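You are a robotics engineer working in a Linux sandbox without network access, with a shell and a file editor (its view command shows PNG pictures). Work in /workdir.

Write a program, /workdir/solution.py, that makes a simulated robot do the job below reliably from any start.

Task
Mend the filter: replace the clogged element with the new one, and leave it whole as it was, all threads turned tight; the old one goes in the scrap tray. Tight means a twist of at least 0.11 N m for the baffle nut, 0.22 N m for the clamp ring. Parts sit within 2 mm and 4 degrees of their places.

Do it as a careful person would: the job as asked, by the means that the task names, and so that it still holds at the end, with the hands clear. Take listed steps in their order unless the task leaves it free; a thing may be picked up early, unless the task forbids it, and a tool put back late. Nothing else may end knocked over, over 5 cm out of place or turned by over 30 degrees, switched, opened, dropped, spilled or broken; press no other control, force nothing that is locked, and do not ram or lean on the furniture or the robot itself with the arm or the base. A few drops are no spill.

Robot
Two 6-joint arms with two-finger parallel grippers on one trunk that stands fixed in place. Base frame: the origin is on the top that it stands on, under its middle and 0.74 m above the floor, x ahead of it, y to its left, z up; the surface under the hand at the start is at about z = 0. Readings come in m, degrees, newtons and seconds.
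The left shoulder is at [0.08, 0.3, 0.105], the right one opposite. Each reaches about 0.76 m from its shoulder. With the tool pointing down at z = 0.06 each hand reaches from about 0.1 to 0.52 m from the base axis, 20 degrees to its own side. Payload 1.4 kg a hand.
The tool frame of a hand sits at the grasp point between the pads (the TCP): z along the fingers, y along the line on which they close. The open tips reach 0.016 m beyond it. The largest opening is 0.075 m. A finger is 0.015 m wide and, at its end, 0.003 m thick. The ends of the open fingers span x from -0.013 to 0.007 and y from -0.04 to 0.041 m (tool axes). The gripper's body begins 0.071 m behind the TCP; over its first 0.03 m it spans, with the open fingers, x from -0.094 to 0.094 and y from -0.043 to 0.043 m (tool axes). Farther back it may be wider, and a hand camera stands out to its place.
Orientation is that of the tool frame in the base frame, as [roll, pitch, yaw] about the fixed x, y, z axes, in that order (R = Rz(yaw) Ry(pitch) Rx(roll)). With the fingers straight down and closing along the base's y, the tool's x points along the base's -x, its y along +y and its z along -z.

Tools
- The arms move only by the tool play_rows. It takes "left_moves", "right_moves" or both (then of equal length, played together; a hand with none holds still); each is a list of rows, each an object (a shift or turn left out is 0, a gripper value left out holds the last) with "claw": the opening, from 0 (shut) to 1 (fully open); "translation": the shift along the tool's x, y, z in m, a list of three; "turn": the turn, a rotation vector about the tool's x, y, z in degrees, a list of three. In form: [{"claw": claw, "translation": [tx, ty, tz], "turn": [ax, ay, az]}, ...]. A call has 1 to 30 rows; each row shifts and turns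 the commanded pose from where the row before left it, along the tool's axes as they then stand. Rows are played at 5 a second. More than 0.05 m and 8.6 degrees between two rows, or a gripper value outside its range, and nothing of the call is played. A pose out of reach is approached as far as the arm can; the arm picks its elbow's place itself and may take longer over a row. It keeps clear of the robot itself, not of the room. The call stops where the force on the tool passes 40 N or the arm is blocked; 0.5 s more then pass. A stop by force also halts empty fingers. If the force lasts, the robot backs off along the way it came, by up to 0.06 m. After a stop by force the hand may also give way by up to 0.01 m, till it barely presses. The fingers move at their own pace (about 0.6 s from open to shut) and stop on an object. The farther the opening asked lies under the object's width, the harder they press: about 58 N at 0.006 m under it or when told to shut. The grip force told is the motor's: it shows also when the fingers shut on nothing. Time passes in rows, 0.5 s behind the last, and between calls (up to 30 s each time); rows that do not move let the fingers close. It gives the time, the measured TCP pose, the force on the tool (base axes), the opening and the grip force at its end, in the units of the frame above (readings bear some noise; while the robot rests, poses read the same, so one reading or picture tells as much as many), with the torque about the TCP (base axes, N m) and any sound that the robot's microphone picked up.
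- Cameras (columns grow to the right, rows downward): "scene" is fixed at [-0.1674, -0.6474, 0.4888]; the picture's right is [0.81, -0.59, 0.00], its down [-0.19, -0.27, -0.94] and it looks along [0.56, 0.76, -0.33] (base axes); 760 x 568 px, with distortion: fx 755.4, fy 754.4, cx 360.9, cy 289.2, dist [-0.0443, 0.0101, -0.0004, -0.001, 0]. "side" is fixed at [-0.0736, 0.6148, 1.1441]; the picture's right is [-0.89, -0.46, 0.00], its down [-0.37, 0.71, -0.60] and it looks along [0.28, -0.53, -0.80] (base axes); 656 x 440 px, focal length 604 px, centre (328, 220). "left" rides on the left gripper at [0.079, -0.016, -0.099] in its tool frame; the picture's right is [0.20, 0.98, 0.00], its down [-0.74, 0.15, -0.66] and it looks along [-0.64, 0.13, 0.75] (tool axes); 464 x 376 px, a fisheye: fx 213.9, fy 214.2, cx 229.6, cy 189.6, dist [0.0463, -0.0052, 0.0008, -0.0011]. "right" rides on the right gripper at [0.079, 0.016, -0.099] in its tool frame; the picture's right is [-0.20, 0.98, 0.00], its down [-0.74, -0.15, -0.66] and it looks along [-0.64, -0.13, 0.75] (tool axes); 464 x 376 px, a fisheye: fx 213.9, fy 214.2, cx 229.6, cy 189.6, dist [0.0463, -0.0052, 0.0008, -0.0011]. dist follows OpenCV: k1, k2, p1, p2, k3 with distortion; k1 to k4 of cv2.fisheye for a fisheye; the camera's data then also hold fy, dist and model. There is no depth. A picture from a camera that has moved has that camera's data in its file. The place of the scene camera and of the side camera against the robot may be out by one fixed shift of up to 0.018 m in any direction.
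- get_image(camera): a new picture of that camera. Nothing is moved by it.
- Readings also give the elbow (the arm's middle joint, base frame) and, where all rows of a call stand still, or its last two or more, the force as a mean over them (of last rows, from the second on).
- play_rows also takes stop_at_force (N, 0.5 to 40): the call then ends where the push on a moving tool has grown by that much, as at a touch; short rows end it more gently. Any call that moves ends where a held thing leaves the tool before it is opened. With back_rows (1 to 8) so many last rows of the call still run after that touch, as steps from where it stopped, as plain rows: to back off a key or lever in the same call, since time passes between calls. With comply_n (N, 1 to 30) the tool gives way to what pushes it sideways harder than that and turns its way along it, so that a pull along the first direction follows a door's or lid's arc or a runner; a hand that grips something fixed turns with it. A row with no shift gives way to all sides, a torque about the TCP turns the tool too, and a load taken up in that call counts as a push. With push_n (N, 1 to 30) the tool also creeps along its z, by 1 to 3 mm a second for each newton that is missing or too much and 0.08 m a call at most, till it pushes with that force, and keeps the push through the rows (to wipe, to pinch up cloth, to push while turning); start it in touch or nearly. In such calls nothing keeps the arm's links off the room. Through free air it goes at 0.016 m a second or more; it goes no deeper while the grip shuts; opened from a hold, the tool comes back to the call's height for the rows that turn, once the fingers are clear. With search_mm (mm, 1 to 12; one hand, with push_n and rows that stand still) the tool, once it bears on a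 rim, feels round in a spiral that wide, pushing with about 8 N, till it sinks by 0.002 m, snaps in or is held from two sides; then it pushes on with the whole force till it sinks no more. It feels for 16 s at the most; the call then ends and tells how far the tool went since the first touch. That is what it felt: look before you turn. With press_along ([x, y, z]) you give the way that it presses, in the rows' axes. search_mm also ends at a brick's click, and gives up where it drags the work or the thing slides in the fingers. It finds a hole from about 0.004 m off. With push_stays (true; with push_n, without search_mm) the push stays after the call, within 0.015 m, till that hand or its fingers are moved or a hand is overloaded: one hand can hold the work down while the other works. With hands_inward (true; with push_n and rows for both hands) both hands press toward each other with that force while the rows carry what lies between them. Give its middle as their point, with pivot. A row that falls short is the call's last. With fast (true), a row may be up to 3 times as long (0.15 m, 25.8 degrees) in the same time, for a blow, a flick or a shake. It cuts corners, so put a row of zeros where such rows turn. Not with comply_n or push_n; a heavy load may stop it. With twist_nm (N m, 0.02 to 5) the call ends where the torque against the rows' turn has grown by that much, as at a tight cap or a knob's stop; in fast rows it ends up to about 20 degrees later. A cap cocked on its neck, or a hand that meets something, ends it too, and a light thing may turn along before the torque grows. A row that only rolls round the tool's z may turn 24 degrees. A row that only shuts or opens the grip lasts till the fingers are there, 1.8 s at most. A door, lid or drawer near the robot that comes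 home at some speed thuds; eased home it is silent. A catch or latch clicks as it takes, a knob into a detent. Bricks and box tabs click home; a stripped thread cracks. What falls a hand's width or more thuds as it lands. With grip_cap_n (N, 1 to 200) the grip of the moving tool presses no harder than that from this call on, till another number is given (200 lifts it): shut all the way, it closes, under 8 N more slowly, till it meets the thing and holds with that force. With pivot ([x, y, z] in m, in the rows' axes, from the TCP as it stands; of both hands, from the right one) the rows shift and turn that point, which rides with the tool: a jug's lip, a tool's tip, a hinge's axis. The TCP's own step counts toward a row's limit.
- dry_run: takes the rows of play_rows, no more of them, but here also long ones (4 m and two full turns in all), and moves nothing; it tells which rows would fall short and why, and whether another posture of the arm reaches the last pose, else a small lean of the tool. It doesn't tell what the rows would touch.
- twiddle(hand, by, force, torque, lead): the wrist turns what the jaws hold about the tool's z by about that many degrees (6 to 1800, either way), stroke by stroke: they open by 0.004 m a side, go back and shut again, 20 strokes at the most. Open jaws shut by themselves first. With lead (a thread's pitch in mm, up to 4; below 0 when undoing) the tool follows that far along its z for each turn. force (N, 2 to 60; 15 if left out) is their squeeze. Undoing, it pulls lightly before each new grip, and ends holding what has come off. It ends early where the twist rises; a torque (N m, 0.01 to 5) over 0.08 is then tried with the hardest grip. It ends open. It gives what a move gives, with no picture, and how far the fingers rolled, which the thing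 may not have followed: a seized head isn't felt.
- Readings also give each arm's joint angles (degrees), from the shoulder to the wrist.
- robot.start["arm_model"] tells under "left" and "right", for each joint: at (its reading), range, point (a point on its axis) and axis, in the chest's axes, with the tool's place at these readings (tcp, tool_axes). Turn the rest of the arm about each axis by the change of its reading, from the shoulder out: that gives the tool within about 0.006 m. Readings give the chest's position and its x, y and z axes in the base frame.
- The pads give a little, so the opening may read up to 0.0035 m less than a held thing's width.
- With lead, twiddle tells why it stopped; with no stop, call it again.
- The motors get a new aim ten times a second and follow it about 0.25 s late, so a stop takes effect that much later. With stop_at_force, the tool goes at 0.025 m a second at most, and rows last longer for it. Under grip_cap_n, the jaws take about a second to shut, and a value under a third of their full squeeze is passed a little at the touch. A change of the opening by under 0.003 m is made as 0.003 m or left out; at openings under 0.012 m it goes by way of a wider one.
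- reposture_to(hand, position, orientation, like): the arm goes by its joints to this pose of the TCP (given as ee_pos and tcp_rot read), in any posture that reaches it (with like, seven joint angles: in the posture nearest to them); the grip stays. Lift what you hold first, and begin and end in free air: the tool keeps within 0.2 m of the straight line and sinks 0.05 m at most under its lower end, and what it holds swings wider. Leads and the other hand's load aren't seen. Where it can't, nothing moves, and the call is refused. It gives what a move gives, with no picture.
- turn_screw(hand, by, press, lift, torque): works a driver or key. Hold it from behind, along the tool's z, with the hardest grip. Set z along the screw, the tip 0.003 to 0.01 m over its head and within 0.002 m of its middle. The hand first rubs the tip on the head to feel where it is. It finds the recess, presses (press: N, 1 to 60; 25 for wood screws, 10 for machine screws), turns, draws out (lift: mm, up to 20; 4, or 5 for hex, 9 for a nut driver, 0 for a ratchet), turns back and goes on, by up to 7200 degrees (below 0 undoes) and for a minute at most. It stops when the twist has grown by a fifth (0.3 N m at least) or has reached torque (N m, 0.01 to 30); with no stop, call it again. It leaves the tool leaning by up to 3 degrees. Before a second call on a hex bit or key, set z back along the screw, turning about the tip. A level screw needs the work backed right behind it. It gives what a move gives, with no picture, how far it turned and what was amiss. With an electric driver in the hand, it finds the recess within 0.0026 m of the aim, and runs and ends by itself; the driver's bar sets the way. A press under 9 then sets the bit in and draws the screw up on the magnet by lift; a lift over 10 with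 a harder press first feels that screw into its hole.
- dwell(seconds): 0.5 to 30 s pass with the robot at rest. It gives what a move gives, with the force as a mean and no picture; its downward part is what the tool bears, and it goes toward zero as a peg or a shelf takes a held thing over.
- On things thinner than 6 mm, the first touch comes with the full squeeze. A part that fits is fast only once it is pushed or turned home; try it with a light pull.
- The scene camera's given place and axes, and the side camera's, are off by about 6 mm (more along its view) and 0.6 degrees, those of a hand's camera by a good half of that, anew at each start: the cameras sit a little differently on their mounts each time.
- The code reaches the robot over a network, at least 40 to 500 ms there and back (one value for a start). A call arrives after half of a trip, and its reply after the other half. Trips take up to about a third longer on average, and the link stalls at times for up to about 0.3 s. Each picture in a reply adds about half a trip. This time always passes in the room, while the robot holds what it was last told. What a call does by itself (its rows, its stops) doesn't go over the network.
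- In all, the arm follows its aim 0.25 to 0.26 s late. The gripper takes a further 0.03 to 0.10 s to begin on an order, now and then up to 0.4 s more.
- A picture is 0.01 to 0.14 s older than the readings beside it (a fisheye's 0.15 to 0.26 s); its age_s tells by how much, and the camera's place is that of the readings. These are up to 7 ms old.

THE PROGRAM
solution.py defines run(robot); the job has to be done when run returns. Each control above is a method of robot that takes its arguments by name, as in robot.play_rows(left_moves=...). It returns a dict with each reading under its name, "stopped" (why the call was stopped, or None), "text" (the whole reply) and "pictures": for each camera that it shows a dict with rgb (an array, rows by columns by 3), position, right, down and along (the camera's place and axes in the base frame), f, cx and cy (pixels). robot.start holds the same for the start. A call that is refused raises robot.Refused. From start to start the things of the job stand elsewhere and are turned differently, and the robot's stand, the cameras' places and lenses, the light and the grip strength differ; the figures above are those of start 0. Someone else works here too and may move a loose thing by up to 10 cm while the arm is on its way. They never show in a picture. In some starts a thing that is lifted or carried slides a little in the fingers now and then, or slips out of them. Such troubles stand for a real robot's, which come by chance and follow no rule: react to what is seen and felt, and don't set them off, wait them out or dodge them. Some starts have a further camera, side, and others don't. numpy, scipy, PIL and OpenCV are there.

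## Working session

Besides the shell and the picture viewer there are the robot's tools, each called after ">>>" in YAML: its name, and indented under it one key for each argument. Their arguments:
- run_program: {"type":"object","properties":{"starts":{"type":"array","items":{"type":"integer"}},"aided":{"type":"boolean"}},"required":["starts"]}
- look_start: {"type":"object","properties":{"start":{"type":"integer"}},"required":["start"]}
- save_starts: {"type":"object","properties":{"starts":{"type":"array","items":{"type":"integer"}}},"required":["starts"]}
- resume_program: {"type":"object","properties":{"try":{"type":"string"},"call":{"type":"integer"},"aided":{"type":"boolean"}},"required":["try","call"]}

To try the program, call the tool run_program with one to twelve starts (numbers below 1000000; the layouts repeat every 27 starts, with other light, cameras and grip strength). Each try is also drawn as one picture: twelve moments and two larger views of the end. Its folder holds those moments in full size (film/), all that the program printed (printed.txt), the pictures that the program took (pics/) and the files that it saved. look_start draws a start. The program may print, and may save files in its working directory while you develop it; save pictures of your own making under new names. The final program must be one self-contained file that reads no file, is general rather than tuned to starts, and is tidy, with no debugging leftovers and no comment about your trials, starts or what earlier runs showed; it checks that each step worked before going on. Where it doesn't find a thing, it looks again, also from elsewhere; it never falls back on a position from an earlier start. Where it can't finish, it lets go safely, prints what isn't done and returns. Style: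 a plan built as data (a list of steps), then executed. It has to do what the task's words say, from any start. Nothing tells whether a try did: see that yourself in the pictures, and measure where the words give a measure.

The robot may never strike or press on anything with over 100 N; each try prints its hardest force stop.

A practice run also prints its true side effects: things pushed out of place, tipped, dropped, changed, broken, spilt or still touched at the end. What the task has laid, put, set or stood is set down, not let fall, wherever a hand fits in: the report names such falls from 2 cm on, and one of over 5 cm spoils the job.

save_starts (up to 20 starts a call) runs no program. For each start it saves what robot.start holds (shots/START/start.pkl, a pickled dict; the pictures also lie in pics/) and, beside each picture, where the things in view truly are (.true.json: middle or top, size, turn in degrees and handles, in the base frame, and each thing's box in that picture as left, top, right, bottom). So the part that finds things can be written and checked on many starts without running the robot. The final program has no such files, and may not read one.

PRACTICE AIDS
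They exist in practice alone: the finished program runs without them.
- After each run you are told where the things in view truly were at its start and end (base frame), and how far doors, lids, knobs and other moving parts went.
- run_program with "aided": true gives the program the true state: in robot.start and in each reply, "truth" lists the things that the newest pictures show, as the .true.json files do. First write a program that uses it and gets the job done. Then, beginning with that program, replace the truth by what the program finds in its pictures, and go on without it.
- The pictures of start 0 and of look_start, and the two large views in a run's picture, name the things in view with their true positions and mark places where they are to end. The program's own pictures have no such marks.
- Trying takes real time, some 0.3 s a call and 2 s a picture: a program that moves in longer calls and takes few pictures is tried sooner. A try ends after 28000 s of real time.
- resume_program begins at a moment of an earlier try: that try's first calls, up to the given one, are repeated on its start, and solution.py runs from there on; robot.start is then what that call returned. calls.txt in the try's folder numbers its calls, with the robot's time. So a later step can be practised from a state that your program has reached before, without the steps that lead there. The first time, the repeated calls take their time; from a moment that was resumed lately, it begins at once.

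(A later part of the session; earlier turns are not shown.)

```bash
cd /workdir && ls && wc -l src/*.py dev/*.py
```

```text
__pycache__
dev
dryall.sh
mk.sh
pics
runs
shots
solution.py
src
src_old
start0
v
    57 src/10_geom.py
    43 src/15_parts.py
   228 src/20_view.py
   122 src/25_things.py
   305 src/30_arm.py
   169 src/40_bench.py
   511 src/50_job.py
    41 src/60_plan.py
    69 dev/ba.py
    47 dev/base.py
    52 dev/dbg.py
    37 dev/dryplan.py
    24 dev/e1.py
    27 dev/e10.py
    24 dev/e11.py
    34 dev/e12.py
    10 dev/e13.py
    28 dev/e14.py
    21 dev/e2.py
    52 dev/e3.py
    42 dev/e4.py
    22 dev/e5.py
    37 dev/e6.py
    33 dev/e7.py
    28 dev/e8.py
    28 dev/e9.py
    11 dev/ed.py
    43 dev/fing.py
    28 dev/fitm.py
    28 dev/gauge.py
    29 dev/kin.py
     4 dev/last.py
    10 dev/lay.py
    15 dev/ld.py
    97 dev/main.py
     7 dev/mont.py
     6 dev/off.py
    30 dev/prep.py
    18 dev/shelf.py
     7 dev/shots.py
    17 dev/t1.py
    33 dev/vis.py
  2474 total
```

```bash
cd /workdir && cat src/10_geom.py src/15_parts.py src/20_view.py
```

```text
import cv2
import numpy as np
from scipy.ndimage import gaussian_filter1d, map_coordinates
from scipy.optimize import least_squares
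from scipy.spatial import ConvexHull
from scipy.spatial.transform import Rotation

MM = 0.001
UP = np.array([0.0, 0.0, 1.0])
TOOL_DOWN = np.diag([-1.0, 1.0, -1.0])


def turn(vector):
    """Rotation matrix of a rotation vector in degrees."""
    return cv2.Rodrigues(np.radians(np.asarray(vector, float)))[0]


def turn_of(matrix):
    return Rotation.from_matrix(matrix).as_rotvec(degrees=True)


def about_z(degrees):
    return turn([0, 0, degrees])


def norm(vector):
    return float(np.linalg.norm(vector))


def unit(vectors):
    return vectors / (np.linalg.norm(vectors, axis=-1, keepdims=True) + 1e-12)


def bearing(vector):
    return float(np.degrees(np.arctan2(vector[1], vector[0])))


def wrap(degrees):
    return (degrees + 180) % 360 - 180


def lathe(profile, count=48):
    """Points on a solid of revolution about z, from (radius, height) pairs."""
    a = np.linspace(0, 2 * np.pi, count, endpoint=False)
    return np.vstack([np.c_[r * np.cos(a), r * np.sin(a), np.full(count, z)] for r, z in profile])


def box(xs, ys, zs):
    return np.array([[x, y, z] for x in xs for y in ys for z in zs], float)


def jacobian(function, x, step):
    """Value and forward-difference derivative of a function."""
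    value = function(x)
    return value, np.stack([(function(x + step * e) - value) / step for e in np.eye(len(x))], -1)


WOOD = np.array([205, 170, 125], np.float32)
PLATE = box([-50, 50], [-75, 75], [0, 3]) * MM
HEAD_SOLIDS = [box([-33, 33], [-31, 31], [3, 45]) * MM, box([-11, 11], [-64, 64], [12, 34]) * MM,
               lathe([(30, 45), (30, 72), (23, 130), (5, 147)], 16) * MM]
FINGER = np.vstack([box([-5.6, 5.9], [0.2, 2.9], [16]), box([-38.2, 7.1], [0.2, 9.1], [-24])]) * MM
FINGER_BULK = np.vstack([FINGER, box([-92, 9], [0, 26], [-71]) * MM])
PALM = box([-94, 12], [-66, 66], [-71, -101]) * MM
OPEN = 0.075


def fingers(shape, opening):
    return [(shape + [0, opening / 2, 0]) * [1, side, 1] for side in (-1, 1)]


class Frame:
    """A place and a turn."""

    def __init__(self, p, R=np.eye(3)):
        self.p, self.R = np.array(p, float), np.array(R, float)

    def place(self, points):
        return np.asarray(points) @ self.R.T + self.p

    def local(self, points):
        return (np.asarray(points) - self.p) @ self.R

    def __matmul__(self, other):
        return Frame(self.place(other.p), self.R @ other.R)

    def inverse(self):
        return Frame(-self.p @ self.R, self.R.T)

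    def shifted(self, shift):
        return Frame(self.p + shift, self.R)

    def turned(self, vector, pivot=None):
        pivot, R = self.p if pivot is None else pivot, turn(vector)
        return Frame(pivot + R @ (self.p - pivot), R @ self.R)

    def toward(self, other, share):
        return Frame(self.p + share * (other.p - self.p), turn(share * turn_of(other.R @ self.R.T)) @ self.R)


class View:
    """A hand camera's picture with its lens and its place (t, R) in the base frame."""

    def __init__(self, picture):
        self.rgb = np.asarray(picture["rgb"], np.float32)
        self.focal = np.array([picture["f"], picture.get("fy", picture["f"])])
        self.centre = np.array([picture["cx"], picture["cy"]])
        self.k = np.asarray(picture["dist"], float)
        self.t = np.array(picture["position"], float)
        axes = np.array([picture["right"], picture["down"], picture["along"]]).T
        self.R = Rotation.from_matrix(axes).as_matrix()
        height, width = self.rgb.shape[:2]
        rows, columns = np.mgrid[:height, :width]
        self.lit = np.hypot(columns - self.centre[0], rows - self.centre[1]) < 0.51 * width
        self.rgb *= WOOD / self.wood_colour()

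    def stand(self, frame):
        self.t, self.R = frame.p, frame.R

    def wood_colour(self):
        """The bench fills most of the upper picture: its colour sets balance and exposure."""
        half = self.rgb.shape[0] // 2
        pixels = self.rgb[:half:3, ::3][self.lit[:half:3, ::3]]
        warmth = (pixels[:, 0] - pixels[:, 2]) / (pixels.sum(1) + 1)
        bench = (warmth > 0.04) & (warmth < 0.3) & (pixels[:, 1] > 0.65 * pixels[:, 0]) & (pixels[:, 1] > 50)
        return np.median(pixels[bench], 0) if bench.sum() > 200 else WOOD

    def bend(self, angle):
        a = angle * angle
        return 1 + a * (self.k[0] + a * (self.k[1] + a * (self.k[2] + a * self.k[3])))

    def lens(self, local):
        radius = np.hypot(local[..., 0], local[..., 1]) + 1e-12
        angle = np.arctan2(radius, local[..., 2])
        return local[..., :2] * (angle * self.bend(angle) / radius)[..., None] * self.focal + self.centre

    def pixels(self, points):
        return self.lens((np.asarray(points) - self.t) @ self.R)

    def rays(self, pixels):
        flat = (np.asarray(pixels, float) - self.centre) / self.focal
        bent = np.linalg.norm(flat, axis=-1) + 1e-12
        angle = bent
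        for _ in range(6):
            angle = bent / self.bend(angle)
        local = np.concatenate([flat * (np.sin(angle) / bent)[..., None], np.cos(angle)[..., None]], -1)
        return local @ self.R.T

    def on_level(self, pixels, z):
        """Where the pixels' rays meet the level z."""
        rays = self.rays(pixels)
        return self.t + rays * ((z - self.t[2]) / np.minimum(rays[..., 2], -1e-3))[..., None]

    def sample(self, image, pixels):
        at = [pixels[..., 1], pixels[..., 0]]
        if image.ndim == 2:
            return map_coordinates(image, at, order=1)
        return np.stack([map_coordinates(image[..., c], at, order=1) for c in range(3)], -1)

    def shows(self, pixels):
        return self.sample(self.lit.astype(np.float32), pixels) > 0.99

    def facing(self, points):
        """A flat projection about the points' middle, in which straight lines stay straight."""
        along = unit(points.mean(0) - self.t)
        right = unit(np.cross(self.R[:, 1], along))
        frame = np.c_[right, np.cross(along, right), along]

        def project(p):
            local = (p - self.t) @ frame
            return local[..., :2] / np.maximum(local[..., 2:], 1e-4)
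        return project

    def outline(self, points, spacing=2.5):
        """Points along the silhouette of a convex solid, and the outward normals in the picture."""
        corners = points[ConvexHull(self.facing(points)(points)).vertices]
        loop = np.vstack([corners, corners[:1]])
        run = np.r_[0, np.cumsum(np.linalg.norm(np.diff(self.pixels(loop), axis=0), axis=1))]
        count = max(12, int(run[-1] / spacing))
        marks = (np.arange(count) + 0.5) * run[-1] / count
        at, ahead, behind = (np.stack([np.interp(marks + s, run, loop[:, c], period=run[-1]) for c in range(3)], 1)
                             for s in (0, 1, -1))
        tangent = unit(self.pixels(ahead) - self.pixels(behind))
        return at, np.c_[tangent[:, 1], -tangent[:, 0]]

    def covered(self, points, solids, margin=0.0):
        """Which points lie within the silhouette of one of these convex solids (margin in radians)."""
        hidden = np.zeros(len(points), bool)
        for solid in solids:
            project = self.facing(solid)
            sides = ConvexHull(project(solid)).equations
            hidden |= (project(points) @ sides[:, :2].T + sides[:, 2]).max(1) < margin
        return hidden

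    def edges(self, signal, pixels, normals, reach):
        """Along each normal, the steepest fall of a signal or change of colour, and the colours on both sides."""
        steps = np.arange(-reach - 4, reach + 4.1, 0.5)
        lines = pixels[:, None] + steps[:, None] * normals[:, None]
        across = np.c_[-normals[:, 1], normals[:, 0]][:, None]
        profile = sum(self.sample(signal, lines + s * across) for s in (-0.8, 0, 0.8)) / 3
        slope = gaussian_filter1d(profile, 1.8, axis=1, order=1)
        fall = -slope if signal.ndim == 2 else np.linalg.norm(slope, axis=-1)
        best = (fall * np.exp(-0.5 * (steps / (1.2 * reach)) ** 2))[:, 8:-8].argmax(1) + 8
        row = np.arange(len(best))
        for _ in range(2):
            best = np.clip(best + np.argmax([fall[row, best + d] for d in (-1, 0, 1)], 0) - 1, 6, len(steps) - 7)
        before, peak, after = (fall[row, best + d] for d in (-1, 0, 1))
        offset = steps[best] + 0.25 * np.clip((after - before) / np.maximum(2 * peak - before - after, 1e-6), -2, 2)
        found = pixels + offset[:, None] * normals
        inner, outer = (self.sample(self.rgb, found + s * normals) for s in (-2.5, 2.5))
        sound = (peak > 0) & (peak >= before) & (peak >= after) & self.shows(found + 3 * normals) & self.shows(found - 3 * normals)
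        return found, inner, outer, sound


def warmth(rgb):
    return (rgb[..., 0] - rgb[..., 2]) / (rgb.sum(-1) + 15)


def is_wood(rgb):
    return (warmth(rgb) > 0.08) & (warmth(rgb) < 0.29) & (rgb[..., 1] > 0.66 * rgb[..., 0]) & (rgb[..., 0] > 60)


def is_blue(rgb):
    return (warmth(rgb) < -0.2) & (rgb[..., 2] > 1.3 * rgb[..., 1]) & (rgb[..., 2] > 45)


def align(residual, start, spread, scale=0.6, rounds=6):
    """Robust fit of pixel residuals under a prior about zero: the result and its information matrix."""
    x = np.array(start, float)
    prior = np.diag(1 / np.square(spread))
    for _ in range(rounds):
        error, slope = jacobian(residual, x, 1e-2)
        weight = 1 / (1 + (error / scale) ** 2) / max(scale, 0.6) ** 2
        information = slope.T @ (slope * weight[:, None])
        x -= np.linalg.solve(information + prior, slope.T @ (weight * error) + prior @ x)
    return x, information, residual(x)


def fit_camera(view, seek, reaches, spread):
    """Move the camera till known edges fit the picture: (its frame, the fit's information) or None.

    seek(reach) gives the edges as points, their normals in the picture and the pixels where they were found.
    The six unknowns are a shift in mm and a turn in quarter degrees.
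    """
    start, x = Frame(view.t, view.R), np.zeros(6)
    try:
        for reach in reaches:
            points, normals, found = seek(reach)
            if len(points) < 30:
                return None

            def residual(x):
                return ((view.lens(nudged(start, x).local(points)) - found) * normals).sum(1)

            x, information, error = align(residual, x, spread, max(0.4, reach / 5))
            view.stand(nudged(start, x))
    finally:
        view.stand(start)
    return (nudged(start, x), information) if (np.abs(error) < 0.8).sum() > max(30, 0.7 * len(error)) else None


def nudged(frame, x):
    return Frame(frame.p + x[:3] * MM, turn(x[3:] / 4) @ frame.R)


def gap(measured, expected):
    """The nudge that takes one frame to the other."""
    return np.r_[(measured.p - expected.p) / MM, 4 * turn_of(measured.R @ expected.R.T)]


def fit_plate(view, site, blockers, reaches):
    plate = site.place(PLATE)
    blockers = blockers + [site.place(solid) for solid in HEAD_SOLIDS]
    signal = view.rgb[..., 2] - view.rgb[..., 0]

    def seek(reach):
        points, normals = view.outline(plate)
        found, inner, outer, good = view.edges(signal, view.pixels(points), normals, reach)
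        good &= is_wood(outer) & (warmth(inner) < 0.06) & ~is_blue(inner) & ~view.covered(points, blockers, 0.015)
        return points[good], normals[good], found[good]

    return fit_camera(view, seek, reaches, [25] * 6)


def fit_fingers(view, opening):
    """The camera's frame in the tool's, from the finger tips against the bench. The view stands in the tool's frame."""
    def tips(spacing):
        points, normals = (np.vstack(x) for x in zip(*(view.outline(f, spacing) for f in fingers(FINGER, opening))))
        return points[points[:, 2] > -8 * MM], normals[points[:, 2] > -8 * MM]

    def seek(reach):
        points, normals = tips(1.2)
        found, inner, outer, good = view.edges(-view.rgb[..., 0], view.pixels(points), normals, reach)
        good &= is_wood(outer) & (inner[:, 0] < 0.75 * outer[:, 0])
        return points[good], normals[good], found[good]

    points, normals = tips(2.0)
    shifts = box(*[np.arange(-15, 15.1, 1.5)] * 3) * MM
    pixels = view.lens((points - view.t - shifts[:, None]) @ view.R)
    bench = np.clip(cv2.GaussianBlur(view.rgb[..., 0] - 0.5 * view.rgb[..., 2], (0, 0), 0.8), 20, 90)
    contrast = (view.sample(bench, pixels + 2 * normals) - view.sample(bench, pixels - 2 * normals)).mean(1)
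    view.t = view.t + shifts[contrast.argmax()]
    return fit_camera(view, seek, (3, 2), [10, 10, 10, 0.3, 0.3, 0.3])


def search_plate(view, near, yaws):
    """The frame of the grey rectangle on the bench round a point, or None."""
    edge = np.vstack([box([-50, 50], np.linspace(-70, 70, 15), [0]), box(np.linspace(-45, 45, 10), [-75, 75], [0])]) * MM
    outward = np.where(np.abs(edge) > [49 * MM, 74 * MM, 1], np.sign(edge), 0) * 5 * MM
    shifts = box(*[np.arange(-24, 24.1, 3)] * 2, [0]) * MM + [near[0], near[1], 3 * MM]
    wood, grey = (cv2.GaussianBlur(mask.astype(np.float32), (0, 0), 1.2) for mask in
                  (is_wood(view.rgb) & view.lit, (warmth(view.rgb) < 0.06) & ~is_blue(view.rgb) & view.lit))
    best = 0.0, None
    for yaw in yaws:
        outer, inner = (view.pixels((edge + s * outward) @ about_z(yaw).T + shifts[:, None]) for s in (1, -1))
        score = (view.sample(wood, outer) * view.sample(grey, inner)).mean(1)
        if score.max() > best[0]:
            best = score.max(), Frame(shifts[score.argmax()] * [1, 1, 0], about_z(yaw))
    return best[1] if best[0] > 0.4 else None


def blobs(mask, least):
    """The pixels of each connected patch, largest first."""
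    count, labels, stats, _ = cv2.connectedComponentsWithStats(mask.astype(np.uint8))
    order = sorted(range(1, count), key=lambda k: -stats[k, cv2.CC_STAT_AREA])
    return [np.argwhere(labels == k)[:, ::-1].astype(float) for k in order if stats[k, cv2.CC_STAT_AREA] >= least]
```

```bash
cd /workdir && cat src/25_things.py
```

```text
def is_brass(rgb):
    return (warmth(rgb) > 0.31) & (rgb[..., 1] > 0.45 * rgb[..., 0]) & (rgb[..., 0] > 45)


def is_white(rgb):
    return (np.abs(warmth(rgb) - 0.02) < 0.07) & (rgb[..., 2] > 110)


def is_black(rgb):
    return (rgb.max(-1) < 85) & (np.abs(rgb[..., 0] - rgb[..., 2]) < 22)


def is_red(rgb):
    return (rgb[..., 0] > 2.1 * rgb[..., 1]) & (rgb[..., 0] > 2 * rgb[..., 2]) & (rgb[..., 0] > 45)


class Look:
    """How a convex round thing shows: its profile, its colour, and the mix of colours that falls at its edge.

    veil is the profile of a clear thing that may stand before it.
    """

    def __init__(self, profile, coloured, tint=None, veil=None):
        self.points, self.coloured, self.tint = lathe(profile) * MM, coloured, tint
        self.veils = [lathe(veil) * MM] if veil else []

    def seek(self, view, frame, reach, blockers):
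        """Its outline's points (in its own frame), normals and found pixels, and how many points are in sight."""
        signal = view.rgb if self.tint is None else view.rgb @ np.float32(self.tint)
        points, normals = view.outline(frame.place(self.points), 1.5)
        found, inner, outer, good = view.edges(signal, view.pixels(points), normals, reach)
        bare = ~view.covered(points, blockers + [frame.place(veil) for veil in self.veils], 0.01)
        good &= bare & (np.linalg.norm(inner - outer, axis=1) > 18) & (self.tint is None or self.coloured(inner))
        return frame.local(points[good]), normals[good], found[good], [max(bare.sum(), 0.4 * len(bare))]


def fit_looks(view, looks, guess, spread, blockers, reaches):
    """Nudge a thing in its own axes (mm, degrees) till its outlines fit: its frame and the share that fits."""
    def placed(x):
        return guess @ Frame(x[:3] * MM, turn(x[3:]))

    x = np.zeros(6)
    for reach in reaches:
        own, normals, found, sought = map(np.concatenate, zip(*(look.seek(view, placed(x), reach, blockers) for look in looks)))
        if len(own) < 12:
            return guess, 0.0
        x, _, error = align(lambda x: ((view.pixels(placed(x).place(own)) - found) * normals).sum(1),
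                            x, np.maximum(spread, 1e-3), max(0.5, reach / 4))
    return placed(x), (np.abs(error) < 1).sum() / sought.sum()


def ring_look(middle):
    """The ring with its middle at this height, and the bowl that may stand in it."""
    return Look([(29.3, middle - 10), (29.3, middle + 8.5), (28, middle + 10)], is_blue, [-1, 0, 1],
                [(22, middle + 8), (22, middle + 70)])


class Part:
    """A round part of the filter. Lengths are given in mm, about its middle and along its axis.

    tiers: (radius, bottom, top) of the cylinders that make it. heights, on the filter: where it is free of all else,
    each place that it has to feel its way past, and its own place. width, rise, force, leans: how it is gripped.
    """

    def __init__(self, name, look, tiers, heights, width, rise, force, leans):
        self.name, self.look, self.force, self.leans = name, look, force, leans
        self.clear, *self.stages, self.home = np.array(heights) * MM
        self.width, self.rise = width * MM, rise * MM
        self.shapes = [((0, 0, (bottom + top) / 2), (radius, (top - bottom) / 2)) for radius, bottom, top in tiers]
        self.points = lathe([(r, z) for r, bottom, top in tiers for z in np.linspace(bottom, top, 3)], 12) * MM
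        self.half = self.points[:, 2].max()
        self.opening = min(self.width + 20 * MM, OPEN)


RING = Part("clamp ring", ring_look(0), [(29.3, -10, 10)], (162, 125, 63, 57), 58, 8, 25, (10, 0, 20))
BOWL = Part("bowl", Look([(5.6, 33), (5.6, 41)], is_brass, None, [(2.8, 41.5), (2.8, 47)]),
            [(29.3, -51, -31), (21.5, -31, 31), (6, 31, 47)], (166, 146, 98, 98), 43, 2, 35, (14, 20, 8, 28))
NUT = Part("baffle nut", Look([(15.5, -7.5), (15.2, 7.5)], is_white),
           [(16, -7.5, 7.5)], (115, 103.5, 97.5), 31, 11, 20, (0, 8))
OLD = Part("clogged element", Look([(14, -18), (14, 18)], is_black, [-1, 0, 0]),
           [(14, -18, 18)], (126, 113, 72, 72), 27.5, 10, 15, (15, 25, 5, 35))
NEW = Part("new element", Look([(14, -18), (14, 18)], is_brass, [1, 0, -1.64]),
           [(14, -18, 18)], (126, 113, 72, 72), 27.5, 10, 15, (15, 25, 5, 35))
RING_HANGING, RING_STANDING = ring_look(-41), ring_look(-37)


def find_plate(view):
    """The filter's plate, from the blue ring that stands on it, or None."""
    for pixels in blobs(is_blue(view.rgb) & view.lit, 60)[:3]:
        near = view.on_level((pixels.min(0) + pixels.max(0)) / 2, RING.home)
        site = search_plate(view, near, range(-90, 90, 3)) if norm(near) < 0.7 else None
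        if site is not None:
            return site
    return None


def find_tray(view, blockers, known=None):
    """The tray's frame, and the share of it that the picture shows."""
    red = is_red(view.rgb) & view.lit
    middles = [view.on_level(pixels.mean(0), 0.02) for pixels in blobs(red, 200)]
    middles = [middle for middle in middles if norm(middle) < 0.7]
    if not middles:
        return None, 0.0
    cell, steps = 2.5 * MM, np.arange(-64, 65)
    grid = box(steps * cell, steps * cell, [0])
    votes = []
    for z in (0.003, 0.029):
        points = grid + [middles[0][0], middles[0][1], z]
        pixels = view.pixels(points)
        shown = view.shows(pixels) & ~view.covered(points, blockers, 0.02)
        votes.append(shown * np.sign(view.sample(red.astype(np.float32), pixels) - 0.5))
    votes = np.min(votes, 0).reshape(len(steps), -1).astype(np.float32)
    pull = 0 if known is None else 0.3 * np.linalg.norm((points - known.p)[:, :2], axis=1).reshape(votes.shape)
    best = 0.0, None
    for yaw in range(-90, 90, 3):
        inside = (np.abs(grid @ about_z(yaw))[:, :2] < [0.065, 0.05]).all(1).reshape(votes.shape).astype(np.float32)
        score = cv2.filter2D(votes, -1, inside / inside.sum(), borderType=cv2.BORDER_CONSTANT) - pull
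        if score.max() > best[0]:
            best = float(score.max()), Frame(points[score.argmax()] * [1, 1, 0], about_z(yaw))
    return best[1], best[0]
```

```bash
cd /workdir && cat src/30_arm.py src/40_bench.py
```

```text
JOINTS = [0, 1, 3, 4, 5, 6]
FRICTION = np.array([0.41, 0.93, 0.88, 0.63, 0.77, 0.86])
DROOP = np.array([0.0, -0.27, -0.21, 0.0, 0.0, 0.0])
SAG = np.array([0.0, 0.11, 0.22, 0.45, 0.0, 0.0])
BACKLASH = np.array([0.1, 0.03, 0.03, 0.05, 0.1, 0.15])
SLOP = np.array([0.07, 0.05, 0.05, 0.13, 0.13, 0.15])
# The arm's errors: joint zeros (6), sag of the three pitch joints (3), base shift (3), camera mount (6), backlash (6).
ERROR_SPREAD = np.r_[4, 1.5, 1.5, 3, 3, 3, 0.05, 0.08, 0.2, 15, 15, 1.0, 5, 5, 5, 1.5, 1.5, 1.5, [0.08] * 6]


class Trouble(Exception):
    """A step can't go on as it is."""


class Dropped(Trouble):
    """The held part has left the fingers."""


class Chain:
    """The arm as its motors read it."""

    def __init__(self, start, side):
        model, chest = start["arm_model"][side], np.array(start["chest position"])
        self.home = np.array(model["at"])[JOINTS]
        self.range = np.array(model["range"])[JOINTS]
        self.points = np.array(model["point"])[JOINTS] + chest
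        self.axes = unit(np.array(model["axis"])[JOINTS])
        self.tool = Frame(np.array(model["tcp"]) + chest, Rotation.from_matrix(np.array(model["tool_axes"]).T).as_matrix())

    def links(self, q):
        R, t, axes, points = np.eye(3), np.zeros(3), [], []
        for axis, point, angle in zip(self.axes, self.points, q - self.home):
            axes.append(R @ axis)
            points.append(R @ point + t)
            R = R @ turn(axis * angle)
            t = points[-1] - R @ point
        return Frame(t, R) @ self.tool, np.array(axes), np.array(points)

    def pose(self, q):
        return self.links(q)[0]

    def solve(self, frame, seed):
        q = np.array(seed, float)
        for _ in range(30):
            tool, axes, points = self.links(q)
            miss = np.r_[frame.p - tool.p, np.radians(turn_of(frame.R @ tool.R.T))]
            if norm(miss) < 2e-5:
                return q
            slope = np.vstack([np.cross(axes, tool.p - points).T, axes.T])
            step = np.degrees(np.linalg.solve(slope.T @ slope + 1e-6 * np.eye(6), slope.T @ miss))
            q += step / max(1, np.abs(step).max() / 25)
        return None

    def allows(self, q, margin):
        return q is not None and bool(np.all(q > self.range[:, 0] + margin) and np.all(q < self.range[:, 1] - margin))

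    def weight(self, q):
        """Gravity's rough torque on each joint."""
        tool, axes, points = self.links(q)
        masses = np.array([0, 1.2, 1.0, 0.5, 0, 0.9])
        middles = np.array([points[0], points[1:3].mean(0), points[2:4].mean(0), points[4], points[4],
                            tool.place([-0.04, 0, -0.12])])
        mass, moment = np.cumsum(masses[::-1])[::-1], np.cumsum((masses[:, None] * middles)[::-1], 0)[::-1]
        return (np.cross(moment - mass[:, None] * points, -9.8 * UP) * axes).sum(1)


class Arm:
    """One arm, calibrated by its camera. All frames that it takes and gives are true ones."""

    def __init__(self, robot, side):
        self.robot, self.side = robot, side
        self.chain = Chain(robot.start, side)
        self.inward = -np.sign(self.chain.points[0, 1])
        self.errors, self.slop = np.zeros(len(ERROR_SPREAD)), np.zeros(6)
        self.band, self.droop = FRICTION.copy(), DROOP.copy()
        self.fixes, self.finger_fixes = [], []
        self.motors, self.flank = self.chain.home, np.zeros(6)
        self.command, self.hold = None, None
        self.read(robot.start)
        first = View(robot.start["pictures"][side])
        self.built_mount = self.chain.pose(self.motors).inverse() @ Frame(first.t, first.R)
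        self.note_fingers(first)
        self.resting = self.reach(self.stance(self.around(0.2, -10, 0.19), 12))

    def read(self, reply):
        self.reply = reply
        told = Frame(reply[self.side + "_ee_pos"],
                     Rotation.from_euler("xyz", reply[self.side + "_tcp_rot"], degrees=True).as_matrix())
        angles = np.array(reply[self.side + "_joint angles"])[JOINTS]
        exact = self.chain.solve(told, angles)
        self.track(angles if exact is None else exact)
        self.opening = reply[self.side + "_opening"]
        if self.hold and ("left the tool" in (reply["stopped"] or "") or self.opening < self.hold.opening - 5 * MM):
            part, self.hold, self.command = self.hold.part, None, None
            raise Dropped("the %s slipped out of the fingers" % part.name)
        return reply

    def track(self, motors):
        """Follow which flank of its gear each joint lies on (-1 to 1)."""
        self.flank = np.clip(self.flank + (motors - self.motors) / 0.15, -1, 1)
        self.motors = motors

    @property
    def shoulder(self):
        return (self.chain.points[0] + self.errors[9:12] * MM) * [1, 1, 0]

    @property
    def backlash(self):
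        return BACKLASH + self.errors[18:]

    @property
    def q(self):
        return self.motors - self.backlash * self.flank

    # Calibration

    def bent(self, q, errors, weight=None):
        weight = self.chain.weight(q) if weight is None else weight
        return q + errors[:6] + (SAG + np.r_[0, errors[6:9], 0, 0]) * weight

    def skeleton(self, q):
        """The tool's true frame and the true places of the joints."""
        tool, _, points = self.chain.links(self.bent(q, self.errors) + self.slop)
        return tool.shifted(self.errors[9:12] * MM), points + self.errors[9:12] * MM

    def pose(self, q=None):
        return self.skeleton(self.q if q is None else q)[0]

    def mount(self, errors=None):
        return nudged(self.built_mount, (self.errors if errors is None else errors)[12:18])

    def joints(self, frame, seed=None):
        """The readings at which the tool truly has this frame, or None."""
        seed = self.q if seed is None else seed
        true = self.chain.solve(frame.shifted(-self.errors[9:12] * MM), self.bent(seed, self.errors))
        if true is None:
            return None
        q = true - self.errors[:6]
        for _ in range(2):
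            q = q + true - self.slop - self.bent(q, self.errors)
        return q

    def note_fingers(self, view):
        stood = Frame(view.t, view.R)
        view.stand(self.built_mount)
        fix = fit_fingers(view, self.opening)
        view.stand(stood)
        if fix:
            self.finger_fixes.append(fix)
            self.calibrate()

    def camera_slope(self, q):
        """How the camera is nudged by a degree at each joint."""
        tool, axes, points = self.chain.links(self.bent(q, self.errors))
        return np.vstack([np.cross(axes, tool.place(self.mount().p) - points).T * np.radians(1) / MM, 4 * axes.T])

    def note_fix(self, camera, information):
        """Take a measured camera frame into the arm's model; what it leaves is the gears' present slop."""
        slope = self.camera_slope(self.q) * SLOP
        own = np.linalg.inv(4 * information + 1e-4 * np.eye(6)) + 0.15 ** 2 * np.eye(6)
        trust = np.linalg.inv(own + slope @ slope.T)
        self.fixes.append((self.motors, self.flank, self.chain.weight(self.q), camera, np.linalg.cholesky(trust).T))
        self.slop = np.zeros(6)
        self.calibrate()
        self.slop = SLOP * (slope.T @ trust @ gap(camera, self.pose() @ self.mount()))

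    def calibrate(self):
        def residual(errors):
            mount = self.mount(errors)
            parts = [errors / ERROR_SPREAD]
            for camera, information in self.finger_fixes:
                parts.append(np.linalg.cholesky(information + 1e-6 * np.eye(6)).T @ gap(camera, mount))
            for motors, flank, weight, camera, root in self.fixes:
                q = motors - (BACKLASH + errors[18:]) * flank
                tool = self.chain.pose(self.bent(q, errors, weight)).shifted(errors[9:12] * MM)
                parts.append(root @ gap(camera, tool @ mount))
            return np.concatenate(parts)

        for _ in range(3 if len(self.fixes) < 6 else 1):
            error, slope = jacobian(residual, self.errors, 1e-3)
            self.errors = self.errors - np.linalg.lstsq(slope, error, rcond=None)[0]

    def hand_solids(self):
        tool = self.pose()
        solids = fingers(FINGER_BULK, self.opening) + [PALM]
        return [tool.place(solid) for solid in solids]

    def look(self):
        self.read(self.robot.dwell(seconds=0.5))
        view = View(self.robot.get_image(camera=self.side)["pictures"][self.side])
        view.stand(self.pose() @ self.mount())
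        return view

    # Motion

    def relax(self):
        """Aim the motors at where the arm is, so that the aim is known and nothing is strained."""
        self.command = self.motors + self.droop
        aim = self.chain.pose(self.command)
        self.read(self.robot.reposture_to(
            hand=self.side, position=aim.p.tolist(), like=np.insert(self.command, 2, 0).tolist(),
            orientation=Rotation.from_matrix(aim.R).as_euler("xyz", degrees=True).tolist()))

    def rows(self, commands):
        rows, last = [], self.command
        for command in commands:
            before, after = self.chain.pose(last), self.chain.pose(command)
            count = int(max(norm(after.p - before.p) / 0.045, norm(turn_of(after.R @ before.R.T)) / 8.3)) + 1
            for k in range(1, count + 1):
                after = self.chain.pose(last + (command - last) * k / count)
                step = before.inverse() @ after
                rows.append(({"translation": step.p.tolist(), "turn": turn_of(step.R).tolist()}, last + (command - last) * k / count))
                before = after
            last = command
        return rows

    def follow(self, path, free=True):
        """Take the joints through these readings, leading each by its friction.

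        A free move, in which nothing is touched, comes to rest and teaches the friction.
        """
        if self.command is None:
            self.relax()
        commands, command, at, way, turned = [], self.command, self.q, np.zeros(6), self.motors
        for q in path:
            moves = np.abs(q - at) > 0.08
            turned = np.where(moves & (np.sign(q - at) == -way), at + way * self.backlash, turned)
            way = np.where(moves, np.sign(q - at), way)
            command = np.where(moves, q + way * (self.band + self.backlash) + self.droop, command)
            command = np.clip(command, self.chain.range[:, 0] + 0.8, self.chain.range[:, 1] - 0.8)
            at = np.where(moves, q, at)
            commands.append(command)
        start, flank, rows = self.motors, self.flank, self.rows(commands + [command] * (3 if free else 1))
        for k in range(0, len(rows), 30):
            self.command = rows[k:k + 30][-1][1]
            reply = self.read(self.robot.play_rows(**{self.side + "_moves": [row for row, _ in rows[k:k + 30]]}))
            if reply["stopped"] or "out of reach" in reply["text"]:
                self.command = None
                raise Trouble("the %s arm was held up (%s)" % (self.side, reply["stopped"] or "out of reach"))
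        self.flank = np.clip(np.clip(flank + (turned - start) / 0.15, -1, 1) + (self.motors - turned) / 0.15, -1, 1)
        if free:
            if np.abs(self.q - at).max() > 3:
                self.command = None
                raise Trouble("the %s arm fell short of its aim" % self.side)
            surprise = np.clip(self.command - self.motors - way * self.band - self.droop, -0.8, 0.8)
            surprise *= way * (self.motors - turned) > 0.5
            self.droop += 0.2 * surprise
            self.band = np.clip(self.band + 0.12 * way * surprise, 0.6 * FRICTION, 1.8 * FRICTION)

    def may_follow(self, path):
        """Ask the robot whether it would keep clear of itself on this path."""
        if self.command is None:
            self.relax()
        marks = np.unique(np.linspace(0, len(path) - 1, 28).round().astype(int))
        frames = [self.chain.pose(q) for q in [self.command] + [path[k] for k in marks]]
        steps = [before.inverse() @ after for before, after in zip(frames, frames[1:])]
        rows = [{"translation": step.p.tolist(), "turn": turn_of(step.R).tolist()} for step in steps]
        return "every row is in reach" in self.robot.dry_run(**{self.side + "_moves": rows})["text"]

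    def reach(self, frame, seed=None, margin=2.0):
        """The readings for a frame, with the elbow up and so far within the joints' ranges, or None."""
        if seed is None:
            seed = np.array([bearing(frame.p - self.shoulder), 25, 85, 60, 90, 0])
            seed[5] = wrap(seed[0] - bearing(np.cross(frame.R[:, 1], UP)))
        q = self.joints(frame, seed)
        return q if self.chain.allows(q, margin) else None

    def path_through(self, frames):
        path, q = [], self.q
        for frame in frames:
            q = self.reach(frame, q, 0.5)
            if q is None:
                raise Trouble("a pose is out of the %s arm's reach" % self.side)
            path.append(q)
        return path

    def line(self, goal, step=0.006, free=True):
        here = self.pose()
        count = int(max(norm(goal.p - here.p) / step, norm(turn_of(goal.R @ here.R.T)) / 6)) + 1
        self.follow(self.path_through([here.toward(goal, k / count) for k in range(1, count + 1)]), free)

    def settle(self, goal, within=0.7 * MM):
        """Trim till the tool rests on the goal."""
        for _ in range(4):
            if norm(self.pose().p - goal.p) < within and norm(turn_of(self.pose().R @ goal.R.T)) < 1:
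                break
            self.line(goal)

    def claw(self, opening, force=40):
        row = {"claw": float(np.clip(opening / OPEN, 0, 1))}
        self.read(self.robot.play_rows(**{self.side + "_moves": [row]}, grip_cap_n=force))

    def stance(self, point, lean=0.0, roll=0.0, offset=(0, 0, 0)):
        """The tool's frame when its own point at this offset lies on a point of the room.

        The fingers point down, lean away from the shoulder, and the whole is then rolled about the upright.
        """
        R = about_z(bearing(point - self.shoulder) + roll) @ turn([0, -lean, 0]) @ TOOL_DOWN
        return Frame(point - R @ offset, R)

    def around(self, radius, heading, z):
        """A point so far from the shoulder, at a heading counted towards the other arm."""
        return self.shoulder + about_z(heading * self.inward) @ [radius, 0, z]


def finger_balls():
    """Spheres (x, y, z, radius) that fill the finger on the +y side of a shut gripper."""
    balls = []
    for z in (14.5, 8, 1, -7, -15, -24, -34, -45, -56):
        back, thick = np.interp(-z, [-16, 24, 62], [-5.6, -38, -84]), np.interp(-z, [-16, 24, 62], [3, 9, 22])
        balls += [[x, thick / 2, z, thick / 2] for x in np.linspace(back + thick / 3, 7 - thick / 3, int(2.5 - back / 12))]
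    return np.array(balls) * MM


FINGER_BALLS = finger_balls()
HAND_BALLS = np.vstack([np.c_[box(np.linspace(-84, 2, 6), np.linspace(-55, 55, 7), [-73, -88]), [11] * 84],
                        [[-44, 0, -120, 40], [-44, 0, -155, 40], [15, 0, -122, 14], [45, 0, -115, 14]]]) * MM


class Solid:
    """A box of these half sizes, or a cylinder about z of this radius and half height."""

    def __init__(self, frame, *half):
        self.frame, self.half = frame, np.array(half, float)

    def distance(self, points):
        local = self.frame.local(points)
        if len(self.half) == 2:
            local = np.stack([np.hypot(local[..., 0], local[..., 1]), local[..., 2]], -1)
        out = np.abs(local) - self.half
        return np.linalg.norm(np.maximum(out, 0), axis=-1) + np.minimum(out.max(-1), 0)

    def corners(self):
        if len(self.half) == 2:
            return self.frame.place(lathe([(self.half[0], s * self.half[1]) for s in (-1, 1)], 16))
        return self.frame.place(box(*[(-h, h) for h in self.half]))


def solids_on(frame, shapes):
    """Solids from (middle, half sizes) in mm, in a frame."""
    return [Solid(frame @ Frame(np.array(middle) * MM), *np.array(half) * MM) for middle, half in shapes]


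def from_line(points, start, end):
    share = np.clip((points - start) @ (end - start) / norm(end - start) ** 2, 0, 1)
    return np.linalg.norm(points - start - share[..., None] * (end - start), axis=-1)


def hand_balls(arm, opening):
    """Spheres that fill the hand, in the tool's frame."""
    camera = [np.r_[arm.built_mount.p + [5 * MM, 0, -7 * MM], 22 * MM]]
    return np.vstack([(FINGER_BALLS + [0, opening / 2, 0, 0]) * [1, side, 1, 1] for side in (-1, 1)] + [HAND_BALLS, camera])


def between(start, goal):
    count = int(np.abs((goal - start) / [3.5, 3.5, 3.5, 5, 5, 6]).max()) + 1
    return [start + (goal - start) * k / count for k in range(1, count + 1)]


def ladder(arm, q, top=0.25):
    """Readings on the way straight up. The hand leans out where it can't reach otherwise."""
    tool, path = arm.pose(q), [q]
    across = np.cross(unit((tool.p - arm.shoulder) * [1, 1, 0]), UP)
    while tool.p[2] < top:
        for tilt in range(0, 13, 3):
            above = tool.shifted(0.012 * UP).turned(tilt * across)
            q = arm.reach(above, path[-1])
            if q is not None:
                break
        else:
            break
        tool = above
        path.append(q)
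    return path


class Hold:
    """A part in the fingers: its middle in the tool's frame, and the tool's lean at which it stands upright."""

    def __init__(self, part, middle, lean, opening):
        self.part, self.middle, self.lean, self.opening = part, middle, lean, opening

    @property
    def frame(self):
        return Frame(self.middle, (turn([0, -self.lean, 0]) @ TOOL_DOWN).T)

    def stance(self, arm, point, roll):
        return arm.stance(point, self.lean, roll, self.middle)


def hold_of(part, tool, frame):
    axis = frame.R[:, 2] @ tool.R
    return Hold(part, tool.local(frame.p), float(np.degrees(np.arctan2(-axis[0], -axis[2]))), part.width)


HEAD = [((0, 0, 24), (33, 31, 21)), ((0, 0, 23), (11, 64, 11)), ((0, 0, 51), (25, 6)), ((0, 0, 79), (4, 22))]
LEAFLET_STAND = [((335, 0, 51), (120, 232, 51))]
TRAY_WALLS = [((s * 64, 0, 15), (2, 50, 15)) for s in (-1, 1)] + [((0, s * 49, 15), (65, 2, 15)) for s in (-1, 1)]
TRUNK_FOOT = [((-90, 0, 22), (56, 22)), ((-90, 0, 65), (46, 22))]
MARGIN = 12 * MM


class Bench:
    """What is known of the bench: the filter's site, the tray, and the frame of each part that isn't held."""

    def __init__(self, arms):
        self.arms, self.site, self.tray, self.places = arms, None, None, {}

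    def axis(self, z):
        return self.site.p + z * UP

    def between_shoulders(self):
        return np.mean([arm.shoulder for arm in self.arms], 0)

    def floors(self):
        plate = solids_on(self.site, [((0, 0, 1.5), (50, 75, 1.5))]) if self.site else []
        return plate + (solids_on(self.tray, [((0, 0, 2), (65, 50, 2))]) if self.tray else [])

    def solids(self, skip=()):
        solids = solids_on(Frame(self.between_shoulders()), TRUNK_FOOT)
        solids += [Solid(Frame(arm.shoulder + 0.06 * UP), 0.045, 0.06) for arm in self.arms]
        if self.site:
            solids += solids_on(self.site, HEAD + LEAFLET_STAND)
            solids.append(Solid(self.site @ Frame([0.326, 0, 0.234], turn([0, 36, 0])), 0.012, 0.215, 0.17))
        if self.tray:
            solids += solids_on(self.tray, TRAY_WALLS)
        return solids + [solid for part, frame in self.places.items() if part not in skip for solid in solids_on(frame, part.shapes)]

    def gaps(self, arm, path, opening, hold=None, skip=()):
        """At each reading of a path, the arm's least gap to the things about it, and to what they stand on.

        The other arm is taken to be at rest.
        """
        own = hand_balls(arm, opening)
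        if hold:
            own = np.vstack([own, np.c_[hold.frame.place(hold.part.points), np.zeros(len(hold.part.points))]])
        trunk = self.between_shoulders() + [[-0.09, 0, 0], [-0.16, 0, 0.4]]
        other = self.arms[arm is self.arms[0]]
        far_tool, far = other.skeleton(other.resting)
        bars = [(*trunk, 0.048), (far[1], far[2], 0.05), (far[2], far[3], 0.05), (far[3], far_tool.place([-0.02, 0, -0.05]), 0.11)]
        balls, selves = [], []
        for q in path:
            tool, joints = arm.skeleton(q)
            hand = tool.place(own[:, :3])
            selves.append(min((from_line(hand, *ends) - own[:, 3]).min() for ends in ((arm.shoulder, joints[1]), joints[1:3])))
            balls.append(np.vstack([hand, np.linspace(joints[2], joints[3], 6), joints[4]]))
        balls, radii = np.array(balls), np.r_[own[:, 3], [0.04] * 7]
        things = [solid.distance(balls) for solid in self.solids(skip)] + [from_line(balls, a, b) - r for a, b, r in bars]
        floors = [solid.distance(balls) for solid in self.floors()] + [balls[..., 2]]
        return (np.minimum((np.min(things, 0) - radii).min(1), np.array(selves) - 0.048), (np.min(floors, 0) - radii).min(1))

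    def route(self, arm, goal, opening):
        """The lowest clear path to these readings: up, across and down. None if there is none."""
        def gaps(path):
            return self.gaps(arm, path, opening, arm.hold)

        def clear_part(rungs):
            things = gaps(rungs)[0]
            blocked = np.flatnonzero(things < min(things[0], 4 * MM) - 2 * MM)
            return rungs[:blocked[0]] if len(blocked) else rungs

        up, down = (clear_part(ladder(arm, q)) for q in (arm.q, goal))
        heights = [[arm.pose(q).p[2] for q in rungs] for rungs in (up, down)]
        tucked = arm.reach(arm.stance(arm.around(0.22, (arm.q[0] + goal[0]) / 2 * arm.inward, 0.22), 20))
        for vias in ([], [tucked]):
            for z in np.arange(min(heights[0][0], heights[1][0]), 0.26, 0.012):
                i, j = (min(np.searchsorted(h, z), len(h) - 1) for h in heights)
                marks = [up[i]] + vias + [down[j]]
                across = [up[i]] + [q for a, b in zip(marks, marks[1:]) for q in between(a, b)]
                if np.min(gaps(across)) > MARGIN:
                    return up[1:i + 1] + across + down[j::-1]
        return None
```

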